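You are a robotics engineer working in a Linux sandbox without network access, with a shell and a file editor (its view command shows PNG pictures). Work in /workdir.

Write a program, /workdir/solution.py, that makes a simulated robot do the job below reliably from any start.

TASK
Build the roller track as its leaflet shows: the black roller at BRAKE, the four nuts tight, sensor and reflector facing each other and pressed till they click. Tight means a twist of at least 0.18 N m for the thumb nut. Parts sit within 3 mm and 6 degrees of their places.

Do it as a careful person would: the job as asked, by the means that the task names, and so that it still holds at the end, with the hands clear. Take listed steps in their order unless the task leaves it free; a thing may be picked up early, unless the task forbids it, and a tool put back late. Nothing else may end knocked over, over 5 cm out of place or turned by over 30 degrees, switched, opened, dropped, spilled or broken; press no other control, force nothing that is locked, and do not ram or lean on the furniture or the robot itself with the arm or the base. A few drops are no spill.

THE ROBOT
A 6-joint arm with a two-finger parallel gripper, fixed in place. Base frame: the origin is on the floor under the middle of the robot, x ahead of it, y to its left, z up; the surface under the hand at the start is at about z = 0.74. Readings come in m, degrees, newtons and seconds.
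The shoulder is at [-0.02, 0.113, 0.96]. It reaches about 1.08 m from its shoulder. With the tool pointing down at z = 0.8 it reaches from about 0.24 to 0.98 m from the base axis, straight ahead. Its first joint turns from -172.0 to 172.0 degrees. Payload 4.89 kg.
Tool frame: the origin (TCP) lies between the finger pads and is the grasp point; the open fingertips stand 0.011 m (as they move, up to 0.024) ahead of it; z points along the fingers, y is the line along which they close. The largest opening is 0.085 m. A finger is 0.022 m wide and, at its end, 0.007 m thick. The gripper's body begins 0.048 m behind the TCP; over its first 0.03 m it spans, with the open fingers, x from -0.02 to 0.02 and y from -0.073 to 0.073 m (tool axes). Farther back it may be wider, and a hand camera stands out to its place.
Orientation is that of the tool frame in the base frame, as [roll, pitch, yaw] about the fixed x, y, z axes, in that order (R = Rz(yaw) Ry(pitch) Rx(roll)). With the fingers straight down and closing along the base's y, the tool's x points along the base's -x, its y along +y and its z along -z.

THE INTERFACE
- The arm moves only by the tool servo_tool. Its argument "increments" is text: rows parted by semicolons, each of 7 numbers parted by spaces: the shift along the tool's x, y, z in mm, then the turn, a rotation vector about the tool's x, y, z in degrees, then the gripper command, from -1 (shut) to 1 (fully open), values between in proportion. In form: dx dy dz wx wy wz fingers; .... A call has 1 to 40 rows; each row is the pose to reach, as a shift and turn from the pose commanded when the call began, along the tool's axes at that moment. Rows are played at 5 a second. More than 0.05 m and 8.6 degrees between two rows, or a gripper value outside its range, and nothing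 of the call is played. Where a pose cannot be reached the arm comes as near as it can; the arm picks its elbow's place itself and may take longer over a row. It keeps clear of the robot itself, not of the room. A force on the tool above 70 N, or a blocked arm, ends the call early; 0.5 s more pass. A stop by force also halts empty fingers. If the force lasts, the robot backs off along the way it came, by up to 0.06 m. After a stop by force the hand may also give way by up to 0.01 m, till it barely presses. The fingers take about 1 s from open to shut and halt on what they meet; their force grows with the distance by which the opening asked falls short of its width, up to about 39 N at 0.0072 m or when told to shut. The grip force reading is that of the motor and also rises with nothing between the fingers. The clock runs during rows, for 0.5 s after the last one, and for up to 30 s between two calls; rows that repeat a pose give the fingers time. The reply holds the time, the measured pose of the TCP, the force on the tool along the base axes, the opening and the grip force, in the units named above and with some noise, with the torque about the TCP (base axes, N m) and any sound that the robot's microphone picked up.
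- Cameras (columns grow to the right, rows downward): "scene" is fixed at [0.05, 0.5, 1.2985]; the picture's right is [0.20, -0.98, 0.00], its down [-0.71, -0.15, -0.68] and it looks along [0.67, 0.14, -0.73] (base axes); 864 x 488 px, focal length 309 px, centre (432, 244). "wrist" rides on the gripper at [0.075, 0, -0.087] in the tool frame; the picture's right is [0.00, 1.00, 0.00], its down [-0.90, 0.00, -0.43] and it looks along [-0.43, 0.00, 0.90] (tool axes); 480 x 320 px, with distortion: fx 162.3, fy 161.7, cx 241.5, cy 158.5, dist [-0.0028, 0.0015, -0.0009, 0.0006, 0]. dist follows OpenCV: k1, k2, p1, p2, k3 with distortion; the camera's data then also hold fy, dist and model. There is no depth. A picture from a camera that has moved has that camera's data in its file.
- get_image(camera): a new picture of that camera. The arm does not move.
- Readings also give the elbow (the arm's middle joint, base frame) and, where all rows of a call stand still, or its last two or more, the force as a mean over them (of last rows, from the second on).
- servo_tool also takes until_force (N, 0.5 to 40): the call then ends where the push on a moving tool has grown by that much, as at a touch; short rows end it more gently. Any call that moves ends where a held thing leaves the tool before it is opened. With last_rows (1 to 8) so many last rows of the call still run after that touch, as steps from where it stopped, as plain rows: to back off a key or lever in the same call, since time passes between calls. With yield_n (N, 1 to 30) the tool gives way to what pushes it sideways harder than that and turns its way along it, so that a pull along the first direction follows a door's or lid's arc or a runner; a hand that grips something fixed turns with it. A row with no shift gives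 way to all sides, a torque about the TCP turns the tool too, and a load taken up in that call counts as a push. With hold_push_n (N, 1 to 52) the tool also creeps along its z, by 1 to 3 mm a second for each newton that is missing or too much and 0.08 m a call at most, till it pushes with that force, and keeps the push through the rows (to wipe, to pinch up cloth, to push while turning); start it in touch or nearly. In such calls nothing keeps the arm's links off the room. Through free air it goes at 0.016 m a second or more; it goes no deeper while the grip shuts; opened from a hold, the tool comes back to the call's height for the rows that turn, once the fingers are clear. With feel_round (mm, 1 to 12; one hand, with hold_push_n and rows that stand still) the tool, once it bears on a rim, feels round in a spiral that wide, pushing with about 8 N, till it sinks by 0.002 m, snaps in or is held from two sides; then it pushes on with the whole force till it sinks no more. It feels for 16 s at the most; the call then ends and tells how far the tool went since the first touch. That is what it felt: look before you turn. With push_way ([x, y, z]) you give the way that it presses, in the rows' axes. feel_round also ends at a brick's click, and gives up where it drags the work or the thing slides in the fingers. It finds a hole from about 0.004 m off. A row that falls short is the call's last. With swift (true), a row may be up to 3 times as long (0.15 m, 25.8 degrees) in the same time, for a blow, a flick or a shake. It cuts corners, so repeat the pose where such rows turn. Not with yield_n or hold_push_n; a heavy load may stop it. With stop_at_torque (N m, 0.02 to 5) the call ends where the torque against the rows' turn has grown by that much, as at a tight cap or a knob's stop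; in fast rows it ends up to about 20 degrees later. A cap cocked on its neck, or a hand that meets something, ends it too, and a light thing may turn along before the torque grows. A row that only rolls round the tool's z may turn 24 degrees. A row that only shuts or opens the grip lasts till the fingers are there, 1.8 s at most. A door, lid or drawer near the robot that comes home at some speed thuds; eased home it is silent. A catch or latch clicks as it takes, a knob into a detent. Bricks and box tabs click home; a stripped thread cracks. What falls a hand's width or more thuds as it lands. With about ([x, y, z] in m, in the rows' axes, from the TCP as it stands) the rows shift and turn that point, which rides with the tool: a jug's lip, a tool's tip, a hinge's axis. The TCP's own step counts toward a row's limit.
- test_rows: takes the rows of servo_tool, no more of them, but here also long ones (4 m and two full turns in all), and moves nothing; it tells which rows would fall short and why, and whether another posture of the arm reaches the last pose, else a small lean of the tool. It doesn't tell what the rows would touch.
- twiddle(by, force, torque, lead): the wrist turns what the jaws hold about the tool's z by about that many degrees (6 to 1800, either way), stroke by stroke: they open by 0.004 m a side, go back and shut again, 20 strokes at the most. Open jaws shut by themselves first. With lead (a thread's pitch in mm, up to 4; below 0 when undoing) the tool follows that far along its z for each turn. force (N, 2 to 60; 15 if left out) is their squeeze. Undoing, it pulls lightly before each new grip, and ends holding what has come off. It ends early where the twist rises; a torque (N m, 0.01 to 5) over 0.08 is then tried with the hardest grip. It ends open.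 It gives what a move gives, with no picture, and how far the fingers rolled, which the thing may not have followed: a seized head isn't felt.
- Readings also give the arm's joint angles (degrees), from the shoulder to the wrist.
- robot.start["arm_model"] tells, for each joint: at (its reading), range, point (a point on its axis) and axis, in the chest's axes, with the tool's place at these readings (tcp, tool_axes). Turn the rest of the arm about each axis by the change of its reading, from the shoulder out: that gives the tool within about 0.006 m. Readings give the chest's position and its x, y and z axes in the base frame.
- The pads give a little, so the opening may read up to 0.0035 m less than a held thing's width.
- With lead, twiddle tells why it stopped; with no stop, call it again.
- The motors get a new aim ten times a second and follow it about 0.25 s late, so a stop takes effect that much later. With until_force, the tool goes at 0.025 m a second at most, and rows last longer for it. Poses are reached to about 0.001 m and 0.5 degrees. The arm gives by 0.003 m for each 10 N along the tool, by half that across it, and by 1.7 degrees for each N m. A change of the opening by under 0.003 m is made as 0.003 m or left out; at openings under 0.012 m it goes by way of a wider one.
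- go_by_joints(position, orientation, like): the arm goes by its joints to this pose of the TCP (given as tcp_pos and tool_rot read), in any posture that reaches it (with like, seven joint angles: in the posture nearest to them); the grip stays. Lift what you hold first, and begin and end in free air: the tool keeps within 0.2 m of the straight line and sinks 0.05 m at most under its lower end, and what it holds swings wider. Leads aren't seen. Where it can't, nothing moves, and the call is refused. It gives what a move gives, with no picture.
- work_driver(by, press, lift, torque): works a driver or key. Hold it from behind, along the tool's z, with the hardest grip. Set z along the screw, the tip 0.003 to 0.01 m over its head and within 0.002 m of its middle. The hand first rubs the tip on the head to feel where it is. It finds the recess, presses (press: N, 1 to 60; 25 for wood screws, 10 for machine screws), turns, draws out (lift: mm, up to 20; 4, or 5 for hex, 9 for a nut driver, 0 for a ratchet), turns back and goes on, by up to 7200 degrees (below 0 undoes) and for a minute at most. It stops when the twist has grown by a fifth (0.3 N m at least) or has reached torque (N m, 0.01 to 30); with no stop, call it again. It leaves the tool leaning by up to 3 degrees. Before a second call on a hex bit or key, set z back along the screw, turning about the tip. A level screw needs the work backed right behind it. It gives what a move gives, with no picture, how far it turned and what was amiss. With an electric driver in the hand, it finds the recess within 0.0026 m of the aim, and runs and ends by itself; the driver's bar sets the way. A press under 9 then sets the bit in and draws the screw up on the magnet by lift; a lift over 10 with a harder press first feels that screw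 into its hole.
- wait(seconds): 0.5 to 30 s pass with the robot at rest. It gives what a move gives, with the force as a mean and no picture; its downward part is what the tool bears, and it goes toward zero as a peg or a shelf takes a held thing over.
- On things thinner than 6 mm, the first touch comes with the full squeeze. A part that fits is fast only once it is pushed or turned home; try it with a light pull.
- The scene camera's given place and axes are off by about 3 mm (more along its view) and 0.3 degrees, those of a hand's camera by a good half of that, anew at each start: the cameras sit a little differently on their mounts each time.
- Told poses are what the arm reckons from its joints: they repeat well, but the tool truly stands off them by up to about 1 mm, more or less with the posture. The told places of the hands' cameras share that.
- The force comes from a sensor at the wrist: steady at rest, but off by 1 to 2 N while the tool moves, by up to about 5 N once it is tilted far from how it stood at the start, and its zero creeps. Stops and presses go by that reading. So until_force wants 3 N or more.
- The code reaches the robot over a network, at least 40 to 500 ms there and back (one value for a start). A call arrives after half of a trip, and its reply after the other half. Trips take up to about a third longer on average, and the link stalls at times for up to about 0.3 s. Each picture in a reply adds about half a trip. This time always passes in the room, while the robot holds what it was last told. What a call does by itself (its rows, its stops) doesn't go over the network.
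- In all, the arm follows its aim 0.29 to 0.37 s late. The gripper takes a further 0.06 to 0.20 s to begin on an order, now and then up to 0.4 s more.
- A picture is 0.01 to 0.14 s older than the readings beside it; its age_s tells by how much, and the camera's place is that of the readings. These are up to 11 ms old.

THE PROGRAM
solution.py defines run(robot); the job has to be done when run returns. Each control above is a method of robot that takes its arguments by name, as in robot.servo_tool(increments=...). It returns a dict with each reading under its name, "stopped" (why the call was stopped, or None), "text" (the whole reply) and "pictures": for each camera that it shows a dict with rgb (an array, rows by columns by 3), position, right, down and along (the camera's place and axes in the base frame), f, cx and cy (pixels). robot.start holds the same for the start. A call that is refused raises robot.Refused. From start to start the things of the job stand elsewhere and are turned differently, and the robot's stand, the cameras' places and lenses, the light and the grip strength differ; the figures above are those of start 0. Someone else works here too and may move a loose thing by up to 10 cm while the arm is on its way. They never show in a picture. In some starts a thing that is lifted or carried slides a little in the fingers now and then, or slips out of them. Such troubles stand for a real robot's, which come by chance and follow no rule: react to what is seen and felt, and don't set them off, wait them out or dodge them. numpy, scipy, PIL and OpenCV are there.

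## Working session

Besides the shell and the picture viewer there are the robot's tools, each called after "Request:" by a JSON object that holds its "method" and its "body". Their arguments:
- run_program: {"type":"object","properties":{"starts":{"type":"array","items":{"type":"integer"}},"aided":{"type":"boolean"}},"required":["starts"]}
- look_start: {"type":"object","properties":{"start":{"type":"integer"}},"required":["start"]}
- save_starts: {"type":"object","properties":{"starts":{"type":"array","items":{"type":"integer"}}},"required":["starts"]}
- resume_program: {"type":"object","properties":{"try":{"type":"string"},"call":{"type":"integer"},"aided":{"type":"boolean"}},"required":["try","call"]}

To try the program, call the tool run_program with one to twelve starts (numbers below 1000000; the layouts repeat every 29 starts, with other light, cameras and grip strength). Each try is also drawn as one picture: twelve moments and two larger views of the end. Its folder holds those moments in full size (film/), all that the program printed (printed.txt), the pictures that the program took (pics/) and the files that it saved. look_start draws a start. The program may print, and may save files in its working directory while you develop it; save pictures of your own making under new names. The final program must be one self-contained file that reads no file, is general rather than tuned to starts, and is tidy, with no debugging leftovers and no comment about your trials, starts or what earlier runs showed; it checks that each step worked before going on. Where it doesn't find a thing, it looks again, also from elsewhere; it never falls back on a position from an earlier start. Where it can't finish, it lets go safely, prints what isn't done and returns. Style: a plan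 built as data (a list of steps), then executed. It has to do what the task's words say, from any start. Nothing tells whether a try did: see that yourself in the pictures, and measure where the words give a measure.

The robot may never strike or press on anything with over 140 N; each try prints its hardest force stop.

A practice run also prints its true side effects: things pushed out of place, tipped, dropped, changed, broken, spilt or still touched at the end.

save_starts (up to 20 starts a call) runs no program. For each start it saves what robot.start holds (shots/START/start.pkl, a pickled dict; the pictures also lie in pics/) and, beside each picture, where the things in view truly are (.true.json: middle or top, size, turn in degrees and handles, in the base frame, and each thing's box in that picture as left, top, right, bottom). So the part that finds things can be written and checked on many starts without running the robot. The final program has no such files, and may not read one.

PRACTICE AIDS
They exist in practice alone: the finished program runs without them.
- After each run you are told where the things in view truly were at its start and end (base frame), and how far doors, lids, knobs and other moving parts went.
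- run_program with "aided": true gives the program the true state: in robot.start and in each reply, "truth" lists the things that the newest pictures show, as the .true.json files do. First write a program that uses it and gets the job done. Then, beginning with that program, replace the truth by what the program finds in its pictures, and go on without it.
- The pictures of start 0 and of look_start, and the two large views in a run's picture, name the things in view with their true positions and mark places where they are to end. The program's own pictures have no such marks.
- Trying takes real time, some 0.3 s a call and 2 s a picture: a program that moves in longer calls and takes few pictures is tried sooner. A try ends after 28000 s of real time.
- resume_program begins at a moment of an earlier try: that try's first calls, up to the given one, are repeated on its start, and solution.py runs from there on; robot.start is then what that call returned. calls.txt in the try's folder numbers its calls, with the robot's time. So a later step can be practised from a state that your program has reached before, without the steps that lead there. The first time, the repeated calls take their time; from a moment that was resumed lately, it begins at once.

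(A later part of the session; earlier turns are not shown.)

```bash
cd /workdir; cat src/c_see.py src/d_arm.py
```

```text
# ---------------------------------------------------------------------------------------------
# Seeing
# ---------------------------------------------------------------------------------------------

MOUNT_SPREAD = (0.35, 0.35, 0.7, 0.035, 0.035, 0.035)
TABLE_COLOUR = np.array([170, 154, 125], np.float32)
GAMMA = 1.7     # blur makes bright things look larger, unless pixels are raised to this power


def colour_masks(rgb):
    """Sorts the pixels by colour, with the table top as the measure of cast and brightness."""
    logs = np.log(rgb + 8)
    warm, yellowish = logs[..., 0] - logs[..., 1], logs[..., 1] - logs[..., 2]
    tan = (warm > 0) & (warm < 0.25) & (yellowish > 0.12) & (yellowish < 0.36) & (rgb[..., 0] > 70)
    table = np.median(rgb[tan], 0) if tan.mean() > 0.02 else TABLE_COLOUR
    even = rgb * (TABLE_COLOUR / table).astype(np.float32)
    hue, saturation, value = cv2.split(cv2.cvtColor(even, cv2.COLOR_RGB2HSV))
    bare = (hue > 24) & (hue < 56) & (saturation > 0.16) & (saturation < 0.42) & (value > 55)
    around = [cv2.blur(cv2.blur(v, (41, 41)), (41, 41)) for v in (value * bare, bare.astype(np.float32))]
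    light = value / ((around[0] + 0.5) / (around[1] + 0.5 / TABLE_COLOUR[0]))
    vivid = value * saturation > 25
    neutral = (saturation < 0.15) | ((hue > 150) & (hue < 280) & (saturation < 0.36))
    return {"table": bare,
            "blue": vivid & (hue > 200) & (hue < 240) & (saturation > 0.42),
            "red": vivid & ((hue > 340) | (hue < 13)) & (saturation > 0.3),
            "orange": vivid & (hue >= 13) & (hue < 31) & (saturation > 0.42),
            "yellow": vivid & (hue > 33) & (hue < 60) & (saturation > np.interp(light, (0.5, 0.9, 1), (0.66, 0.46, 0.34))),
            "white": (saturation < 0.17) & (light > 1.08),
            "dark": ~vivid & (light < np.where(neutral, 0.8, np.interp(saturation, (0.15, 0.3), (0.75, 0.42)))),
            "grey": neutral}


class View:
    """A picture with its camera. told is the camera's pose as the robot gives it."""

    def __init__(self, picture, mount=Pose()):
        axes = np.array([picture["right"], picture["down"], picture["along"]]).T
        self.told = Pose(1000 * np.array(picture["position"]), Rotation.from_matrix(axes).as_matrix())
        self.eye = self.told * mount
        self.focal = np.array([picture["f"], picture.get("fy", picture["f"])], float)
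        self.centre = np.array([picture["cx"], picture["cy"]], float)
        self.dist = np.array(picture.get("dist", np.zeros(5)), float)
        self.rgb = cv2.GaussianBlur(picture["rgb"].astype(np.float32), (0, 0), 0.6)
        self.light = cv2.GaussianBlur((picture["rgb"].astype(np.float32) / 255) ** GAMMA, (0, 0), 0.6)
        self.colours = colour_masks(self.rgb)
        self.free = np.zeros(self.rgb.shape[:2], bool)
        self.free[3:-3, 3:-3] = True

    def project(self, points):
        q = (points - self.eye.p) @ self.eye.R
        x, y = (np.clip(q[..., i] / np.maximum(q[..., 2], 1e-3), -4, 4) for i in (0, 1))
        r = x * x + y * y
        k1, k2, p1, p2, k3 = self.dist
        m = 1 + r * (k1 + r * (k2 + r * k3))
        bent = [x * m + 2 * p1 * x * y + p2 * (r + 2 * x * x), y * m + p1 * (r + 2 * y * y) + 2 * p2 * x * y]
        return np.stack(bent, -1) * self.focal + self.centre

    def ground(self, pixels, height):
        """Where the rays through these pixels come down to this height."""
        flat = (np.asarray(pixels, float) - self.centre) / self.focal
        rays = np.c_[flat, np.ones(len(flat))] @ self.eye.R.T
        return self.eye.p + rays * ((height - self.eye.p[2]) / np.minimum(rays[:, 2:], -1e-3))

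    def at(self, mask, points):
        """The mask's values where the points appear; nought outside the picture."""
        pixels = np.rint(self.project(points)).astype(int)
        inside = np.all((pixels >= 0) & (pixels < mask.shape[::-1]), -1)
        pixels[~inside] = 0
        return mask[pixels[..., 1], pixels[..., 0]] * inside

    def cover(self, hulls, grow=0):
        """The pixels covered by the convex hulls of these sets of points."""
        mask = np.zeros(self.free.shape, np.uint8)
        for points in hulls:
            if np.any((points - self.eye.p) @ self.eye.R[:, 2] > 5):
                cv2.fillConvexPoly(mask, cv2.convexHull(np.rint(16 * self.project(points)).astype(np.int32)), 1, shift=4)
        return (cv2.dilate(mask, np.ones((2 * grow + 1,) * 2)) if grow else mask) > 0

    def outline(self, shape, pose, grow=0):
        return self.cover([pose(corners) for corners in shape.corners], grow)

    def mask_hand(self, tool, opening, grow):
        """Leaves the gripper out of the picture's free part."""
        self.free &= ~self.cover([tool(corners) for corners in hand_shape(round(opening)).corners[:5]], grow)


def match_edges(view, shape, pose, reach, others):
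    """For the model's visible edge points: the image's normals, how far along them the nearest
    edge lies, and how clear it is."""
    eye = pose.inv(view.eye.p)
    points, along = shape.edges(eye)
    keep = view.at(view.free, pose(points))
    points, along = points[keep], along[keep]
    keep = ~shape.hides(eye, points)
    points, along = pose(points[keep]), along[keep] @ pose.R.T
    for other, place in others:
        keep = ~other.hides(place.inv(view.eye.p), place.inv(points), 1.5)
        points, along = points[keep], along[keep]
    pixels = view.project(points)
    tangents = unit(view.project(points + 0.5 * along) - pixels)
    normals = tangents[:, ::-1] * [1, -1]
    pairs = cKDTree(pixels).query_pairs(2.6, output_type="ndarray")
    gaps = pixels[pairs[:, 0]] - pixels[pairs[:, 1]]
    crowded = pairs[np.abs(np.einsum("nkc,nc->nk", normals[pairs], gaps)).max(1) > 0.9]
    keep = ~np.isin(np.arange(len(points)), crowded)
    if not keep.any():
        return None
    points, pixels, tangents, normals = points[keep], pixels[keep], tangents[keep], normals[keep]
    steps = np.arange(-reach - 1, reach + 1.1, 0.5)
    lines = pixels[:, None] + steps[:, None] * normals[:, None]
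    profile = 0
    for k in (-1, 0, 1):
        spots = (lines + k * tangents[:, None]).astype(np.float32)
        profile = profile + cv2.remap(view.light, spots, None, cv2.INTER_CUBIC, borderMode=cv2.BORDER_REPLICATE) / 3
    profile *= 255 / GAMMA / (profile.mean(1, keepdims=True) + 0.004) ** (1 - 1 / GAMMA)
    slope = np.linalg.norm(profile[:, 2:] - profile[:, :-2], axis=2)
    before, here, after, steps = slope[:, :-2], slope[:, 1:-1], slope[:, 2:], steps[2:-2]
    merit = ((here >= before) & (here > after)) * np.sqrt(here) * np.exp(-(steps / reach) ** 2)
    best = np.arange(len(points)), merit.argmax(1)
    bend = np.minimum(before[best] - 2 * here[best] + after[best], -1e-6)
    offsets = steps[best[1]] + np.clip(0.25 * (before[best] - after[best]) / bend, -0.5, 0.5)
    return points, normals, offsets, np.clip((here[best] - 3) / 14, 0, 1) * (merit[best] > 0)


def fit(views, shape, pose, spread, about=None, reaches=(4, 3, 2, 2, 1.5), others=(), attached=(), mount=None,
        directions=1.6):
    """Moves the pose, about the given axes and as freely as spread allows, till the model's edges
    lie on those seen. Attached things move with it; others only hide. With mount, the camera's
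    error of mounting is fitted as well. Returns the pose, the share of the edges that agree, and
    the mount. Rare directions count more, and full agreement takes edges in so many directions."""
    about = about or Pose(pose.p)
    spread = np.r_[spread, np.zeros(6) if mount is None else MOUNT_SPREAD]
    stiffness, total, agreement = 1 / np.maximum(spread, 1e-5) ** 2, np.zeros(12), 0.0
    for reach in reaches:
        normal, pull, shares = np.diag(stiffness), -stiffness * total, []
        group = [(shape, pose)] + [(thing.kind.shape, pose * thing.pose) for thing in attached]
        hiding = group + [(thing.kind.shape, thing.pose) for thing in others]
        for view in views:
            found = [match_edges(view, *member, reach, [h for h in hiding if h is not member]) for member in group]
            if not any(found):
                continue
            points, normals, offsets, clear = map(np.concatenate, zip(*filter(None, found)))
            q = view.eye.inv(points)
            lateral = normals * view.focal / q[:, 2:]
            g = np.c_[lateral, -np.sum(lateral * q[:, :2], 1) / q[:, 2]]
            world = g @ view.eye.R.T
            jacobian = np.c_[world @ about.R, np.radians(np.cross(points - about.p, world)) @ about.R,
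                             -g, -np.radians(np.cross(q, g))]
            weights = clear / (1 + (offsets / max(0.45, 0.35 * reach)) ** 2)
            normal += jacobian.T @ (jacobian * weights[:, None])
            pull += jacobian.T @ (weights * offsets)
            rarity = np.sum(normals @ np.linalg.inv(normals.T @ normals + 3 * np.eye(2)) * normals, 1)
            shares.append(rarity @ ((np.abs(offsets) < 0.7) & (clear > 0.1)) / max(rarity.sum(), directions))
        if not shares:
            return pose, 0.0, mount
        step = np.linalg.solve(normal, pull)
        total += step
        pose, about, agreement = pose.moved(step[:6], about), about + about.R @ step[:3], np.mean(shares)
        if mount is not None:
            mount = mount * Pose.of(step[6:])
            for view in views:
                view.eye = view.told * mount
    return pose, agreement, mount


def best_fit(view, kind, guesses, spread, enough, others=(), **how):
    """Fits from one guess after the other, till one agrees well enough in edges and colour.
    The later the guess, the better it has to be."""
    best, bar = None, -1
    for i, guess in enumerate(guesses):
        pose, agreement, _ = fit([view], kind.shape, guess, spread, others=others, **how)
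        if kind.colour:
            agreement *= min(1, 0.4 + colour_share(view, kind, pose, others))
        if agreement - 0.003 * i > bar:
            best, bar = (pose, agreement), agreement - 0.003 * i + 0.04
        if best[1] > enough:
            break
    return best


def visible(view, usable, kind, pose):
    """The share of a part's edges that lies in usable pixels."""
    return view.at(usable, pose(kind.shape.edges(pose.inv(view.eye.p))[0])).mean()


def bareness(view, spot):
    """The share of a hand-sized patch round the spot that shows bare table."""
    patch = np.array([(x, y, 0) for x, y in product(range(-45, 46, 9), repeat=2)])
    return view.at(view.colours["table"] & view.free, spot + patch).mean()


def colour_share(view, kind, pose, others=()):
    """How much of the visible outline of the part's body has the part's colour."""
    inside = view.cover([pose(kind.shape.corners[0])]) & view.free & ~view.cover(map(pose, kind.patches))
    for other in others:
        inside &= ~view.outline(other.kind.shape, other.pose)
    return (inside & view.colours[kind.colour]).sum() / max(inside.sum(), 15)


def evidence(view, kind, pose):
    """How well arrow, socket, window and seam show where this pose puts them, in pixels."""
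    def pixels(points, normals):
        eye = pose.inv(view.eye.p)
        facing = np.maximum(np.sum(unit(eye - points) * normals, 1) - 0.25, 0)
        shown = view.at(view.free, pose(points)) & ~kind.shape.hides(eye, points)
        return shown * facing * view.focal.prod() / np.sum((eye - points) ** 2, 1)

    red = np.array([view.at(view.rgb[..., 0], pose(SEAM[:, :3] + z * Z)) for z in (-3, -0.6, 0.6, 3)]) + 5
    total = pixels(SEAM[:, :3], SEAM[:, 3:]) @ np.clip(12 * (1 - red[1:3].min(0) / red[::3].min(0)), -1, 1)
    for points, normal, tints in kind.faces:
        weights = pixels(points, normal)
        if weights.any():
            shifts = np.array(list(product((-1, 0, 1), repeat=3)))
            seen = view.at(view.light[..., 0] - view.light[..., 2], pose(points + shifts[shifts @ normal == 0, None]))
            seen = seen / max(np.percentile(seen[:, weights > 0], 80), 0.012)
            total -= (16 if normal[2] else 3) * np.min(np.minimum((seen - tints) ** 2, 0.6) @ weights)
    return total


def attitudes(views, thing, middle):
    """The two likeliest ways in which a part could lie at this spot of the table."""
    kind, found = thing.kind, []
    spread = (9, 9, 1, 2, 2, 9) if kind.faces else (9, 9, 0.03, 0, 0, 9)    # a block tips if it lies on its window
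    yaw = heading(thing.pose.R[:, 0 if abs(thing.pose.R[2, 0]) < 0.5 else 1])
    for rest, swing in product(kind.rests, range(0, 360, 30)):
        pose = Pose(middle, turn(Z, yaw + swing)) * rest
        pose, agreement, _ = fit(views, kind.shape, pose, spread, reaches=(5, 3, 2, 2, 1.5))
        score = 60 * agreement + sum(evidence(view, kind, pose) for view in views) if kind.faces else 200 * agreement
        found.append(Thing(kind, pose, score - 20 * (rest.R[2, 2] < -0.5)))
    best, *others = sorted(found, key=lambda other: -other.score)
    same = [best.pose * symmetry for symmetry in kind.symmetries]
    return best, next(other for other in others if all(np.trace(pose.R.T @ other.pose.R) < 2.4 for pose in same))


def match_blob(view, kind, rest, blob, usable):
    """The pose, lying as rest does, whose outline best covers a blob, and how well it does."""
    rows, columns = np.nonzero(blob)
    spots = view.ground(np.c_[columns, rows], rest.p[2])
    middle = np.r_[spots[:, :2].mean(0), 0]
    pad = 10 + int(0.3 * max(np.ptp(rows), np.ptp(columns)))
    top, left = max(rows.min() - pad, 0), max(columns.min() - pad, 0)
    window = np.s_[top:rows.max() + pad, left:columns.max() + pad]
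    seen, counted = blob[window], usable[window]

    def placed(v):
        return Pose(middle + [v[0], v[1], 0], turn(Z, v[2])) * rest

    def misfit(v):
        mask, pose = np.zeros(seen.shape, np.uint8), placed(v)
        window_shows = kind.faces and pose.inv(view.eye.p)[1] > 0
        for corners, shade in zip(kind.shape.corners, (1, 0) if window_shows else (1,)):
            pixels = view.project(pose(corners)) - (left, top)
            cv2.fillConvexPoly(mask, cv2.convexHull(np.rint(16 * pixels).astype(np.int32)), shade, shift=4)
        mask = (mask > 0) & counted
        return -(mask & seen).sum() / (mask | seen).sum()

    longest = heading(np.linalg.svd(spots[:, :2] - middle[:2], full_matrices=False)[2][0])
    start = min(([0, 0, longest + a] for a in range(0, 360 if kind.faces else 180, 15)), key=misfit)
    simplex = start + np.vstack([np.zeros(3), np.diag([5, 5, 5])])
    best = minimize(misfit, start, method="Nelder-Mead", options={"initial_simplex": simplex, "maxfev": 60})
    return placed(best.x), -best.fun


def detect(view, kind, table, hidden):
    """The parts of this kind that lie on the table, outside the hidden pixels."""
    usable = view.free & ~hidden
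    mask = (view.colours[kind.colour] & usable).astype(np.uint8)
    if kind.colour == "dark":
        mask = cv2.morphologyEx(mask, cv2.MORPH_OPEN, np.ones((3, 3)))
    mask = cv2.morphologyEx(mask, cv2.MORPH_CLOSE, np.ones((3, 3)))
    blobs, labels, stats, middles = cv2.connectedComponentsWithStats(mask)
    size = np.sort(np.ptp(kind.shape.corners[0], axis=0))
    things = []
    for i in range(1, blobs):
        sight = view.ground(middles[i:i + 1], table + 15)[0] - view.eye.p
        area = stats[i, 4] * (sight @ view.eye.R[:, 2]) ** 3 / np.linalg.norm(sight) / view.focal.prod()
        if stats[i, 4] < 20 or angle(sight, -Z) > 62 or not 0.35 * size[0] * size[1] < area < 2.2 * size[1] * size[2]:
            continue
        blob = labels == i
        near, far = (cv2.dilate(blob.astype(np.uint8), np.ones((k, k))) > 0 for k in (7, 17))
        if view.colours["table"][far & ~near & usable].sum() < 0.2 * (far & ~near & usable).sum():
            continue
        best = None
        for rest in kind.rests:
            pose, overlap = match_blob(view, kind, rest + table * Z, blob, usable)
            if overlap < 0.4:
                continue
            guesses = [pose + shift * unit(sight * (1, 1, 0)) for shift in (0, -4, -8, 4)]
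            pose, agreement = best_fit(view, kind, guesses, ON_TABLE, 0.85)
            whole = max(visible(view, usable, kind, pose), 0.1)
            thing = Thing(kind, pose, (overlap + 2 * agreement) / 3 * whole ** 0.5, np.linalg.norm(sight) / whole)
            thing.dbg = (round(overlap, 2), round(agreement, 2), round(whole, 2))  #D
            if best is None or thing.score > best.score:
                best = thing
        if best is not None and best.score > (0.72 if kind.colour == "dark" else 0.55):
            things.append(best)
    return things


def frame_guess(view, table):
    """Where grey bars round two windows of bare table show, or None. The ends aren't told apart."""
    cell = 5
    middle = view.ground([view.centre], table)[0]
    grid = np.stack(np.meshgrid(*[np.arange(-950, 950, cell)] * 2, [0]), -1)[:, :, 0] + middle + 35 * Z
    plan = (view.at(view.colours["grey"] & view.free, grid).astype(np.float32)
            - view.at(view.colours["table"] & view.free, grid))
    u, v = np.meshgrid(*[np.arange(-230, 231, cell)] * 2)
    best, found = 0.8, None
    for yaw in range(0, 180, 3):
        x, y = np.abs(np.tensordot(turn(Z, -yaw)[:2, :2], [u, v], 1))
        bars = (x < 180) & (y < 68) & ((y > 52) | (x < 11) | (x > 155))
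        bare = ((x > 25) & (x < 135) & (y < 35)) | ((x < 180) & (y > 85) & (y < 110))
        scores = cv2.matchTemplate(plan, (bars / bars.sum() - bare / bare.sum()).astype(np.float32), cv2.TM_CCORR)
        row, column = np.unravel_index(scores.argmax(), scores.shape)
        if scores.max() > best:
            best, found = scores.max(), Pose(grid[row + len(u) // 2, column + len(u) // 2] - 35 * Z, turn(Z, yaw))
    frame_guess.best = best  #D
    return found


# ---------------------------------------------------------------------------------------------
# Moving
# ---------------------------------------------------------------------------------------------

class Arm:
    """Moves the tool along straight lines, within the range of the elbow and the wrist."""

    WRIST, OFFSET, LINK = 242, 134, 100     # TCP to wrist centre, and on to the forearm's end
    STRETCH, ROLL = 808, 168                # the elbow stays well short of straight
    TWIST = 0.27                            # N m; a nut counts as tight from 0.18 on

    def __init__(self, robot):
        self.robot, start = robot, robot.start
        self.shoulder = 1000 * np.add(start["chest position"], start["arm_model"]["point"][0])
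        self.opening, self.snapped = 85.0, False
        self.note(start)

    def note(self, reply):
        self.reply, self.width = reply, 1000 * reply["grip_width"]
        self.pose = Pose(1000 * np.array(reply["tcp_pos"]),
                         Rotation.from_euler("xyz", reply["tool_rot"], degrees=True).as_matrix())
        self.snapped |= "snap" in reply["text"] or "click" in reply["text"]
        return reply["stopped"]

    def wrist(self, p, z):
        """For a TCP and its z: the first wrist joint's two ends, and the second one's axis."""
        centre = p - self.WRIST * z
        out = centre - self.shoulder
        side = turn(Z, heading(out) - np.degrees(np.arcsin(min(self.OFFSET / np.hypot(*out[:2]), 1)))) @ Y
        axis = unit(np.cross(z, side))
        return centre - self.LINK * axis - np.outer((self.OFFSET, 0), side), axis

    def posture(self, pose):
        """How far the arm is stretched, and the last joint's angle."""
        x, z = pose.R[:, 0], pose.R[:, 2]
        ends, axis = self.wrist(pose.p, z)
        return np.linalg.norm(ends[0] - self.shoulder), np.degrees(np.arctan2(np.cross(x, axis) @ z, -axis @ x))

    def reaches(self, *poses, spare=0):
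        return all(220 < stretch < self.STRETCH - spare and abs(roll) < self.ROLL
                   for stretch, roll in map(self.posture, poses))

    def drawn_in(self, pose):
        """The pose, brought toward the shoulder as far as it takes to reach it."""
        for _ in range(3):
            excess = max(self.posture(pose)[0] - self.STRETCH, 0)
            pose = pose + 1.05 * excess * unit((self.shoulder - pose.p) * (1, 1, 0))
        return pose

    def path(self, start, goal, step):
        """The poses of the rows. The last joint turns evenly, so it never passes its limits."""
        rolls = self.posture(start)[1], self.posture(goal)[1]

        def between(t):
            p, z = start.p + t * (goal.p - start.p), unit(start.R[:, 2] + t * (goal.R[:, 2] - start.R[:, 2]))
            x = turn(z, rolls[0] + t * (rolls[1] - rolls[0])) @ -self.wrist(p, z)[1]
            return self.drawn_in(Pose(p, np.c_[x, np.cross(z, x), z]))

        rows = 1
        while True:
            poses = [between(k / rows) for k in range(1, rows)] + [goal]
            steps = np.array([(a.inv * b).six for a, b in zip([start] + poses, poses)])
            worst = np.max(np.linalg.norm(steps.reshape(-1, 2, 3), axis=2) / (step, 7.5))
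            if worst <= 1:
                return poses
            rows = max(rows + 1, int(rows * worst))

    def play(self, poses, **options):
        """Plays the poses as rows; tells why they were stopped, or None."""
        for i in range(0, len(poses), 40):
            rows = [[*(self.pose.inv * pose).six, self.opening / 42.5 - 1] for pose in poses[i:i + 40]]
            text = "; ".join(" ".join(f"{value:.3f}" for value in row) for row in rows)
            if self.note(self.robot.servo_tool(increments=text, **options)):
                break
        return self.reply["stopped"]

    def through(self, *goals, step=35, **options):
        poses, goals = [], [self.drawn_in(goal) for goal in goals]
        for start, goal in zip([self.pose] + goals, goals):
            poses += self.path(start, goal, step)
        return self.play(poses + poses[-1:], **options)

    def move(self, *goals, **options):
        """A move on which nothing is to be met."""
        if self.through(*goals, **options):
            raise Trouble(self.reply["stopped"])
        if np.linalg.norm(self.pose.p - self.drawn_in(goals[-1]).p) > 15:
            raise Trouble("the arm didn't get where it was sent")

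    def touch(self, goal, force=6, step=2):
        """Goes slowly toward the goal till the tool meets something; tells whether it did.
        The force reading wavers, so a touch has to come twice."""
        return all(self.through(goal, step=step, until_force=force) for _ in range(2))

    def fingers(self, opening):
        self.opening = float(np.clip(opening, 0, 85))
        self.play([self.pose])

    def feel_round(self):
        """Spirals round under a light push downward, till the held part sinks in."""
        self.play([self.pose] * 5, hold_push_n=12, feel_round=3, push_way=(-self.pose.R[2]).tolist())

    def twiddle(self, degrees):
        """Screws the nut between the fingers down; tells why it stopped, or None."""
        stopped = self.note(self.robot.twiddle(by=degrees, force=15, torque=self.TWIST, lead=1))
        self.opening = self.width
        return stopped
```

```bash
cd /workdir; cat src/e_bench.py src/z_debug.py dev/build.py; sed -n 1,250p src/f_job.py
```

```text
# ---------------------------------------------------------------------------------------------
# What stands where
# ---------------------------------------------------------------------------------------------

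class Bench:
    """The frame, the parts on and round it, and the part in the hand, as last seen."""

    def __init__(self, arm):
        self.arm, self.mount, self.table = arm, Pose(), TABLE_HEIGHT
        self.camera = arm.pose.inv * View(arm.robot.start["pictures"]["wrist"]).told
        self.frame = None
        self.front = None       # the frame's first pose, with its y pointing away from the robot
        self.loose, self.fixtures = [], []
        self.mounted = {}       # seat: pose in the frame's axes
        self.held = None        # its pose is in the tool's axes
        self.grasp = None       # how it was meant to be held

    def picture(self):
        view = View(self.arm.robot.get_image(camera="wrist")["pictures"]["wrist"], self.mount)
        view.tool = view.told * self.camera.inv
        view.mask_hand(view.tool, self.arm.width, 7 if self.front is None else 3)
        return view

    def facing(self, target, azimuth, distance, tilt=0):
        """The tool's pose that has the target in the middle of the picture."""
        R = down(azimuth) @ turn(Y, tilt)
        return Pose(target - R @ self.camera(distance * Z), R)

    def toward_robot(self):
        return heading(-self.front.R[:, 1])

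    def on_frame(self, but=None):
        return [Thing(seat.kind, self.frame * pose) for seat, pose in self.mounted.items() if seat is not but]

    def in_hand(self, view):
        return [Thing(self.held.kind, view.tool * self.held.pose)] if self.held else []

    def cradled(self, thing):
        return thing.kind in ROLLERS and thing.pose.p[2] > self.table + 15 + CRADLE_HEIGHT / 2

    def cradle_under(self, thing):
        return [other for other in self.fixtures
                if other.kind is CRADLE and np.linalg.norm(other.pose.p - thing.pose.p) < 25]

    def obstacles(self, but=None):
        left_out = [but, *self.cradle_under(but)] if but else []
        things = [Thing(TRACK, self.frame)] + self.on_frame() + self.loose + self.fixtures
        if but and self.cradled(but):
            things.append(Thing(CRADLE_FLOOR, but.pose))
        return [thing for thing in things if thing not in left_out]

    def clearance(self, tool, opening, obstacles):
        """How near the hand and the wrist come to an obstacle; the fingertips may all but touch the table."""
        hand, joint = hand_shape(round(opening)), self.arm.wrist(tool.p, tool.R[:, 2])[0]
        if tool(hand.skeleton)[:, 2].min() < self.table + 1.8:
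            return 0.0
        least = joint[:, 2].min() - self.table - 65
        for thing in obstacles:
            shape = thing.kind.shape
            least = min(least, shape.gap(thing.pose, hand, tool), shape.distance(thing.pose.inv(joint)) - 65)
        return least

    def measure_frame(self, view):
        """Follows the frame, which can slide; tells whether it was found."""
        close_fitting = [Thing(seat.kind, pose) for seat, pose in self.mounted.items() if seat.kind not in ROLLERS]
        others = [thing for thing in self.on_frame() if thing.kind in ROLLERS] + self.in_hand(view)
        guesses = [self.frame * Pose((x, y, 0)) for x, y in product((0, -4, 4), repeat=2)]
        pose, agreement = best_fit(view, TRACK, guesses, (5, 5, 0.1, 0.02, 0.02, 0.5), 0.7,
                                   others=others, attached=close_fitting)
        if agreement > 0.52:
            self.frame = Pose([*pose.p[:2], self.table], turn(Z, heading(pose.R[:, 0])))
        self.agreement = agreement  #D
        return agreement > 0.52

    def shows(self, view, seat, place):
        """Whether the picture has the seat's part at this place in the frame's axes."""
        kind, place = seat.kind, self.frame * place
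        others = [Thing(TRACK, self.frame)] + self.on_frame(but=seat)
        pose, agreement, _ = fit([view], kind.shape, place, (2, 2, 2, 1, 1, 1), place, others=others)
        off = np.abs(((place + -Z).inv * pose).six)     # it can sit too high, but not too low
        log("  shows", round(agreement, 2), round(colour_share(view, kind, pose), 2), fmt((place.inv * pose).six))  #D
        return agreement > 0.5 and colour_share(view, kind, pose) > 0.5 and np.all(off < (3, 3, 3.5, 4, 4, 4))

    def measure_held(self, view):
        """Measures how the part sits in the fingers, where it can slide and tip; tells whether it was found."""
        kind, pads = self.held.kind, view.tool * Pose(15 * Z)
        slips = sorted(product(range(-25, 26, 5), (0, -9, 9, -18, 18) if kind.play[4] else (0,)),
                       key=lambda slip: abs(slip[0]) + abs(slip[1]) / 2)
        guesses = [(view.tool * self.grasp.tool.inv).moved((x, 0, 0, 0, tip, 0), pads) for x, tip in slips]
        # Of a part held aslant for turning over, only the cross edges show.
        clarity, directions = (kind.clarity, 1.6) if self.grasp in kind.grasps else (0.75 * kind.clarity, 0.9)
        pose, agreement = best_fit(view, kind, guesses, kind.play, clarity, about=pads, directions=directions)
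        self.held.pose = view.tool.inv * pose
        self.share, self.fitted = colour_share(view, kind, pose), agreement  #D
        if kind.faces and self.grasp in kind.grasps:
            meant, *flipped = [evidence(view, kind, pose * Pose(R=turn(axis, 180))) for axis in (0 * Z, X, Y, Z)]
            if meant < max(flipped):
                return False
        return agreement > clarity - 0.27

    def follow(self, thing, view, covering, whole):
        """Measures a loose part anew, or forgets it if it is gone. A distant view counts for less."""
        kind, distance = thing.kind, np.linalg.norm(thing.pose.p - view.eye.p)
        others = covering + [other for other in self.loose
                             if other is not thing and np.linalg.norm(other.pose.p - thing.pose.p) < 90]
        size = np.ptp(kind.shape.corners[0], axis=0)
        slides = sorted(range(-36, 37, 6), key=abs)
        guesses = [thing.pose * Pose(s * (size == size.max())) for s in slides if abs(s) < 0.13 * size.max()]
        if kind in ROLLERS and distance < 220 and abs(thing.pose.inv(view.eye.p)[0]) < 30:
            # From right over a roller it shows whether it lies in its cradle or on the table.
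            sight, rise = thing.pose.p - view.eye.p, -CRADLE_HEIGHT if self.cradled(thing) else CRADLE_HEIGHT
            guesses += [guess + sight * rise / sight[2] for guess in guesses]
        pose, agreement = best_fit(view, kind, guesses, ON_TABLE, 0.9, others)
        near = distance < 220 or distance / whole < 1.3 * thing.seen_from
        if colour_share(view, kind, pose, others) < 0.25 or (near and agreement < 0.45):
            self.loose.remove(thing)
        elif near:
            thing.pose, thing.seen_from, thing.score = pose, distance / whole, agreement

    def observe(self):
        """Takes a picture and brings what is known of the loose parts up to date."""
        view = self.picture()
        covering = [Thing(TRACK, self.frame)] + self.on_frame() + self.in_hand(view)
        hidden = view.cover([thing.pose(c) for thing in covering for c in thing.kind.shape.corners], 2)
        for thing in list(self.loose):
            whole = visible(view, view.free & ~hidden, thing.kind, thing.pose)
            if whole > 0.5 and angle(thing.pose.p - view.eye.p, -Z) < 55:
                self.follow(thing, view, covering, whole)
        for kind in KINDS:
            hidden |= view.cover([thing.pose(c) for thing in self.loose for c in thing.kind.shape.corners], 2)
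            self.loose += [thing for thing in detect(view, kind, self.table, hidden) if self.plausible(thing)]
        return view

    def plausible(self, thing):
        """Whether a find lies at arm's length, before the leaflet, and where nothing else does."""
        x, y, _ = self.front.inv(thing.pose.p)
        return (np.hypot(*(thing.pose.p - self.arm.shoulder)[:2]) < 1150 and y < (130 if abs(x) < 215 else 260)
                and all(np.linalg.norm(thing.pose.p - other.pose.p) > 14 for other in self.loose))




# ---- debug ----
import time, pickle, traceback, functools
np.set_printoptions(precision=2, suppress=True, linewidth=200)
LOG = open("log.txt", "a", buffering=1)
DBG = dict(calls=0, view=None, depth=0)
def log(*a): print(*a, file=LOG)
def fmt(v): return "[" + " ".join(f"{x:.2f}" for x in np.ravel(v)) + "]"
class Spy:
    def __init__(s, r): s.r = r; s.start = r.start; s.Refused = r.Refused
    def __getattr__(s, n):
        def call(**k):
            DBG["calls"] += 1
            d = getattr(s.r, n)(**k)
            if n != "get_image":
                b = DBG["b"].bench; F = b.frame or Pose()
                extra = [l for l in d["text"].split("\n") if l.split(":")[0] not in ("clock", "tcp_pos", "tool_rot", "force", "ft_torque", "grip_width", "grasp_force", "joint angles", "elbow", "chest position", "chest axes", "mean force") and not l.startswith("joints allow")]
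                log(f"   #{DBG['calls']} t{d['clock']:.0f} {n[:5]}", {a: v for a, v in k.items() if a != "increments"} or "", k.get("increments", "").count(";") + 1, "p", fmt(F.inv(1000 * np.array(d["tcp_pos"]))), "F", np.round(F.R.T @ d["force"], 1), "w", round(1000 * d["grip_width"], 1), "|".join(extra).replace("the force on the tool changed by as much as was asked; the commanded pose now lies on the row's line, as far along as the tool got","touch"))
                DBG["t"] = d["clock"]
            else: DBG["truth"] = d.get("truth"); DBG["pic"] = d["pictures"]["wrist"]
            return d
        return call
def flush_view():
    v = DBG["view"]
    if v is None: return
    DBG["view"] = None; b = DBG["b"].bench
    th = ([Thing(TRACK, b.frame)] + b.on_frame() if b.frame else []) + b.loose + b.in_hand(v)
    pickle.dump(dict(pic=v.pic, truth=v.truth, mount=b.mount.six, table=b.table, tool=v.tool.six, width=v.width, held=b.held is not None, things=[(t.kind.name, t.pose.six) for t in th]), open(f"v{v.n:03d}.pkl", "wb"))
def wrapm(cls, name, after=None, before=None):
    f = getattr(cls, name)
    @functools.wraps(f)
    def g(self, *a, **k):
        if before: before(self, *a, **k)
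        t = time.process_time(); r = f(self, *a, **k); DBG["dt"] = time.process_time() - t
        if after: after(self, r, *a, **k)
        return r
    setattr(cls, name, g)
def _pic(b, v): v.n = DBG["calls"]; v.width = b.arm.width; v.pic = DBG['pic']; v.truth = DBG['truth']; DBG["view"] = v; log(f"   #{v.n} picture")
wrapm(Bench, "picture", _pic, lambda b: flush_view())
wrapm(Arm, "play", None, lambda *a, **k: flush_view())
wrapm(Arm, "through", lambda s, r, *g, **k: log("        err", fmt((g[-1].inv * s.pose).six)))
wrapm(Bench, "measure_frame", lambda b, r, v: log("  frame", round(b.agreement, 2), fmt(b.frame.six[[0, 1, 5]])))
wrapm(Bench, "measure_held", lambda b, r, v: log("  held", round(b.fitted, 2), round(b.share, 2), fmt(np.r_[b.held.pose.p - DBG["h"].p, Pose(R=b.held.pose.R @ DBG["h"].R.T).six[3:]])), lambda b, v: DBG.update(h=b.grasp.tool.inv))
def _obs(b, v):
    desc = lambda t: f"{t.kind.name}{np.round(b.front.inv(t.pose.p)).astype(int)}{t.score:.2f}{tuple(float(x) for x in getattr(t, 'dbg', ()))}"
    log(f"  observe {DBG['dt']:.1f}s", len(b.loose), "new:", *[desc(t) for t in b.loose if t not in DBG["l"]], "gone:", *[desc(t) for t in DBG["l"] if t not in b.loose])
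wrapm(Bench, "observe", _obs, lambda b: DBG.update(l=list(b.loose)))
wrapm(Builder, "calibrate", lambda s, r: log(" mount", fmt(s.bench.mount.six), "table", round(s.bench.table, 2), fmt(s.bench.frame.six)))
wrapm(Builder, "route", lambda s, r, thing, *a: log(f" route {DBG['dt']:.1f}s", thing.kind.name, np.round(s.bench.front.inv(thing.pose.p)), r and [(round(angle((p * g.tool).R[:, 2], -Z)), round(s.arm.posture(p * g.tool)[1]), g.cost) for p, g in r]))
for _n in ("mount", "take", "insert", "put_down", "study", "survey", "draw_frame_near", "stations", "look_anew", "slide_clear", "check", "recover", "tighten", "press", "find_frame"):
    wrapm(Builder, _n, None, lambda s, *a, _n=_n, **k: log(" " + _n, *[x.kind.name for x in a if isinstance(x, Seat)]))
wrapm(Builder, "__init__", lambda s, r, robot: DBG.update(b=s))
_att = attitudes
def attitudes(*a):
    r = _att(*a); log("  attitudes", [(round(t.score), np.round(t.pose.R[2]).astype(int).tolist()) for t in r[:4]]); return r
_ti = Trouble.__init__
def _tinit(s, *a): _ti(s, *a); log("!! TROUBLE", *a)
Trouble.__init__ = _tinit
HOOK = None
if HOOK: exec(HOOK)
ONLY = None
if ONLY:
    _plan = plan
    def plan(): return [s for s in _plan() if len(s) < 3 or any(o in s[0] for o in ONLY)]
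_run = run
def run(robot):
    try: _run(Spy(robot))
    except Exception: log(traceback.format_exc()); print(traceback.format_exc()[-600:])
    flush_view(); log("END", DBG.get("t"), DBG["calls"], time.process_time())
import glob,sys
A=sys.argv[1:]; final=A==['final']; hook=[a[1:] for a in A if a[0]=='@']; A=[a for a in A if a[0]!='@']
s=''.join(open(f).read() for f in sorted(glob.glob('/workdir/src/[a-y]_*.py')))
if final: s=''.join(l for l in s.splitlines(True) if not l.rstrip().endswith('#D')).rstrip()+'\n'
else:
    s+=open('/workdir/src/z_debug.py').read()
    if A: s=s.replace('ONLY = None','ONLY = '+repr(A))
    if hook: s=s.replace('HOOK = None','HOOK = '+repr(''.join(open(f'/workdir/dev/h_{h}.py').read() for h in hook)))
compile(s,'solution.py','exec'); open('/workdir/solution.py','w').write(s); print(len(s.splitlines()),'lines')
# ---------------------------------------------------------------------------------------------
# Building
# ---------------------------------------------------------------------------------------------

RETRIES = 5


@dataclass(eq=False)
class Seat:
    kind: Kind
    pose: Pose          # in the frame's axes
    entry: float        # how far above its seat the part first meets the frame
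    catch: float = 0.0  # how far above its seat it rests till it is fastened


class Builder:
    HOVER = 70

    def __init__(self, robot):
        self.arm = Arm(robot)
        self.bench = Bench(self.arm)
        self.outlooks = cycle((swing, y, distance) for swing in (0, 45, -45)
                              for y, distance in ((-70, 420), (-250, 340), (50, 340)))
        self.taken_at = None    # the tool's pose where it took the held part
        self.begun = None       # the seat for which a part was last taken
        self.awkward = []       # places where a part couldn't be got at
        self.balked = []        # poses on the way to which the fingers met something

    # Getting about

    def travel(self, goal):
        """Up, across and down. Wide turns are made away from the leaflet."""
        arm, bench = self.arm, self.bench
        change = np.linalg.norm((arm.pose.inv * goal).six.reshape(2, 3), axis=1)
        stops = []
        if np.hypot(*(goal.p - arm.pose.p)[:2]) > 25 or change[1] > 20:
            hang = FINGERTIP + (0 if bench.held is None else 22)
            stops = [pose + max(bench.table + 118 + hang - pose.p[2], 0) * Z for pose in (arm.pose, goal)]
            if change[1] > 35:
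                stops[1:1] = [pose + bench.front.R[:, 1] * min(-40 - bench.front.inv(pose.p)[1], 0) for pose in stops]
        arm.move(*stops, goal)

    def look_at(self, target, distance, azimuth=None, tilt=0):
        """Goes where the target shows in the middle of the picture, as far as the arm reaches."""
        azimuth = heading(self.arm.shoulder - target) if azimuth is None else azimuth
        pose = self.arm.drawn_in(self.bench.facing(target, azimuth, distance, tilt))
        while self.bench.clearance(pose, self.arm.opening, self.bench.obstacles()) < 20:
            pose = self.arm.drawn_in(pose + 15 * Z)
        self.travel(pose)

    # The frame

    def find_frame(self):
        arm, bench = self.arm, self.bench
        foot, ahead = np.r_[arm.shoulder[:2], bench.table], heading(arm.pose.p - arm.shoulder)
        for swing in (0, 40, -40, 80, -80):
            target = foot + turn(Z, ahead + swing) @ (720, 0, 0)
            for _ in range(2):
                arm.move(bench.facing(target, heading(foot - target), 520, 8))
                view = bench.picture()
                guess = frame_guess(view, bench.table)
                if guess is None:
                    break
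                target = guess.p
            else:
                parts = [Thing(seat.kind, place) for seat, place in bench.mounted.items()]
                fits = [fit([view], FRAME, guess * half, ON_TABLE, reaches=(5, 4, 3, 3, 2, 2), attached=parts)
                        for half in spins(Z, (0, 180))]
                pose, agreement, _ = max(fits, key=lambda found: found[1])
                if agreement > 0.65:
                    bench.frame = pose
                    if bench.front is None:
                        bench.front = pose * Pose(R=turn(Z, 0 if pose.R[:, 1] @ (pose.p - foot) > 0 else 180))
                        bench.fixtures.append(Thing(LEAFLET, bench.front))
                    return
        raise Trouble("the frame isn't to be seen")

    def calibrate(self):
        """Looks at the frame from several sides, which shows how the camera sits on the hand."""
        bench, views = self.bench, []
        for swing, distance, tilt in ((0, 400, 20), (-85, 250, 0), (-35, 230, -15), (35, 240, 22), (85, 250, 0)):
            self.look_at(bench.front((0, -15, 45)), distance, bench.toward_robot() + swing, tilt)
            views.append(bench.picture())
            views[-1].mask_hand(views[-1].tool, self.arm.width, 8)
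        pose, agreement, mount = fit(views, FRAME, bench.frame, (9, 9, 0.2, 0.04, 0.04, 3), mount=bench.mount,
                                     reaches=(6, 5, 4, 3, 2, 2, 1.5, 1.5))
        if agreement < 0.7:
            raise Trouble("the pictures of the frame don't agree")
        bench.mount, bench.table = mount, pose.p[2]
        bench.frame = Pose(pose.p, turn(Z, heading(pose.R[:, 0])))

    def survey(self):
        """Looks over the table, each time from elsewhere."""
        swing, y, distance = next(self.outlooks)
        for x in (-330, 0, 330):
            self.look_at(self.bench.front((x, y, 0)), distance, self.bench.toward_robot() + swing, 10)
            self.bench.observe()

    def draw_frame_near(self):
        """Slides the frame toward the robot if a stud or peg is out of the upright hand's reach."""
        arm, bench = self.arm, self.bench
        inward = unit((arm.shoulder - bench.frame.p) * (1, 1, 0))
        farthest = [(x, y, STUD_TOP + 45) for x, y in STUDS] + [(PEG_X, y, PEG_TOP + 60) for y in (-PEG_Y, PEG_Y)]
        excess = max(arm.posture(Pose(p, down(0)))[0] for p in bench.frame(farthest)) - arm.STRETCH
        if excess < -2:
            return
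        bar = Pose(bench.frame((0, 0, 33)), down(bench.toward_robot()))
        arm.opening = 45
        self.travel(bar + 90 * Z)
        if arm.touch(bar, step=5):
            raise Trouble("the hand met something over the frame's middle bar")
        arm.fingers(0)
        if abs(arm.width - 21) > 4:
            raise Trouble("the fingers missed the frame's middle bar")
        pull = min(excess + 6, 44)
        arm.through(arm.pose + (pull + 3) * inward, arm.pose + pull * inward, step=3)
        bench.frame = bench.frame + (arm.pose.p - bar.p) * (1, 1, 0)
        self.let_go(45)
        self.look_at(bench.frame((0, 0, 45)), 260)
        if not bench.measure_frame(bench.picture()):
            raise Trouble("the frame isn't where it was drawn")

    # Finding a part

    def setbacks(self, thing):
        return sum(np.linalg.norm(thing.pose.p - place) < 20 for place in self.awkward)

    def effort(self, thing):
        return 1000 * self.setbacks(thing) + np.linalg.norm(thing.pose.p - self.bench.frame.p) - 400 * thing.score

    def look_anew(self, thing):
        """Forgets what lies round a part that can't be got at, and looks there again."""
        bench = self.bench
        self.awkward.append(thing.pose.p)
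        self.look_at(thing.pose.p, 210, bench.toward_robot() + 35 * (len(self.awkward) % 3 - 1))
        for known in (bench.loose, bench.fixtures):
            known[:] = [other for other in known
                        if other.kind is LEAFLET or np.linalg.norm(other.pose.p - thing.pose.p) > 80]
        bench.observe()

    def find(self, kind):
        """A loose part of this kind, seen from near by."""
        bench = self.bench
        for _ in range(7):
            known = [thing for thing in bench.loose if thing.kind is kind]
            if not known:
                self.survey()
                continue
            thing = min(known, key=self.effort)
            if len(kind.rests) > 1 and not thing.sure:
                self.study(thing)
            if thing in bench.loose:
                return thing
        raise Trouble(f"no {kind.name} is to be seen")

    def study(self, thing):
        """Looks at a part from several sides till it is clear how it lies."""
        arm, bench, views, spots = self.arm, self.bench, [], []
        lengthwise = heading(thing.pose.R[:, 2 if abs(thing.pose.R[2, 2]) < 0.5 else 0])
        outward = heading(thing.pose.p - arm.shoulder)
        sides = [lengthwise + swing for swing in (35, 215, -35, 145) if abs(wrap(lengthwise + swing - outward)) > 32]
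        arm.opening = 70
        if thing.seen_from > 260:
            bench.loose.remove(thing)
        for azimuth in sides:
            self.look_at(thing.pose.p, 185, azimuth, -18)
            views.append(bench.observe())
            if thing not in bench.loose:
                return
            spots.append([*thing.pose.p[:2], bench.table])
            if len(views) > 1:
                best, second = attitudes(views, thing, np.mean(spots, 0))
                if best.score > second.score + 35:
                    break
        thing.pose, thing.sure = best.pose, True

    def stations(self, kind):
        """The ways in which a part can lie on a patch of bare table before the frame."""
        bench = self.bench
        self.look_at(bench.front((0, -200, 0)), 380, bench.toward_robot(), 15)
        view = bench.observe()
        spots = bench.front([(x, y, 0) for x, y in product(range(-260, 261, 20), range(-300, -130, 20))])

        def merit(spot):
            room = min(thing.kind.shape.distance(thing.pose.inv([spot + 20 * Z])) for thing in bench.obstacles())
            return 600 * bareness(view, spot) + room - 0.1 * np.linalg.norm(spot - bench.front((0, -220, 0)))

        spot = np.r_[max(spots, key=merit)[:2], bench.table]
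        return [Pose(spot, turn(Z, yaw)) * rest for rest in kind.rests for yaw in range(0, 360, 30)]

    def slide_clear(self, thing):
        """Slides a hemmed-in part to where it has more room, under the shut fingertips."""
        arm, bench, shape = self.arm, self.bench, thing.kind.shape
        self.look_at(thing.pose.p, 260, bench.toward_robot())
        view, obstacles = bench.observe(), bench.obstacles(but=thing)

        def room(shift):
            return min(shape.gap(thing.pose + shift, other.kind.shape, other.pose) for other in obstacles)

        shifts = [turn(Z, way) @ (length, 0, 0) for way, length in product(range(0, 360, 30), (20, 35, 50))]
        shifts = [shift for shift in shifts if min(room(shift / 2), room(shift)) > min(room(0) - 1, 3)]
        if thing not in bench.loose or not shifts:
            return
        shift = max(shifts, key=lambda s: min(room(s), 50) + 80 * bareness(view, np.r_[thing.pose.p[:2], bench.table] + s))
        top = np.r_[thing.pose.p[:2], thing.pose(shape.skeleton)[:, 2].max() + FINGERTIP]
        costs = {tool: max(self.hold_cost(tool + s, 0, obstacles) for s in (0, shift))
                 for tool in [Pose(top, down(azimuth)) for azimuth in range(0, 360, 15)]}
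        tool = min(costs, key=costs.get)
        if costs[tool] == np.inf:
            return
        arm.opening = 0
        self.travel(tool + 40 * Z)
        if arm.touch(tool + 8 * Z, step=4) or not arm.touch(tool + -7 * Z, force=4, step=1):
            raise Trouble(f"the fingertips don't find the top of the {thing.kind.name}")
        arm.through(arm.pose + shift, step=2.5, hold_push_n=8)
        arm.move(arm.pose + 10 * Z, arm.pose + self.HOVER * Z, step=10)

    # Choosing grasps

    def hold_cost(self, tool, opening, obstacles):
        """How tight and awkward it is to come and go with the tool in this pose."""
        poses = [tool * Pose(-back * Z) for back in (0, 22, self.HOVER)]
        balked = any(np.abs((tool.inv * pose).six).max() < 5 for pose in self.balked)
        if balked or not self.arm.reaches(tool + 15 * Z, *poses[:2], spare=2):
            return np.inf
        room = min(self.bench.clearance(pose, opening, obstacles) for pose in poses)
        return np.inf if room < 0.5 else 4 * max(4 - room, 0) + abs(self.arm.posture(tool)[1] - 20) / 30

    def route(self, thing, seat, stations=()):
        """The cheapest way to the seat, as (pose, grasp) for each taking and each putting. If no
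        grasp fits both ends, the part is put down at stations on the way."""
        kind, obstacles = thing.kind, self.bench.obstacles(but=thing)
        seats = [self.bench.frame * seat.pose * symmetry for symmetry in kind.symmetries]
        grasps = kind.grasps + (kind.turning if stations else [])
        queue, done, order = [], set(), count()

        def offer(cost, chain, poses, grasps):
            for pose, grasp in product(poses, grasps):
                lean = angle(pose.R @ grasp.tool.R[:, 2], -Z)
                if lean < 58:
                    heappush(queue, (cost + grasp.cost + lean * lean / 150, next(order), False, chain + [(pose, grasp)]))

        offer(0, [], [thing.pose * symmetry for symmetry in kind.symmetries], grasps)
        while queue:
            cost, _, checked, chain = heappop(queue)
            (pose, grasp), holding = chain[-1], len(chain) % 2
            state = id(grasp if holding else pose)
            if state in done or cost == np.inf:
                continue
            if not checked:
```

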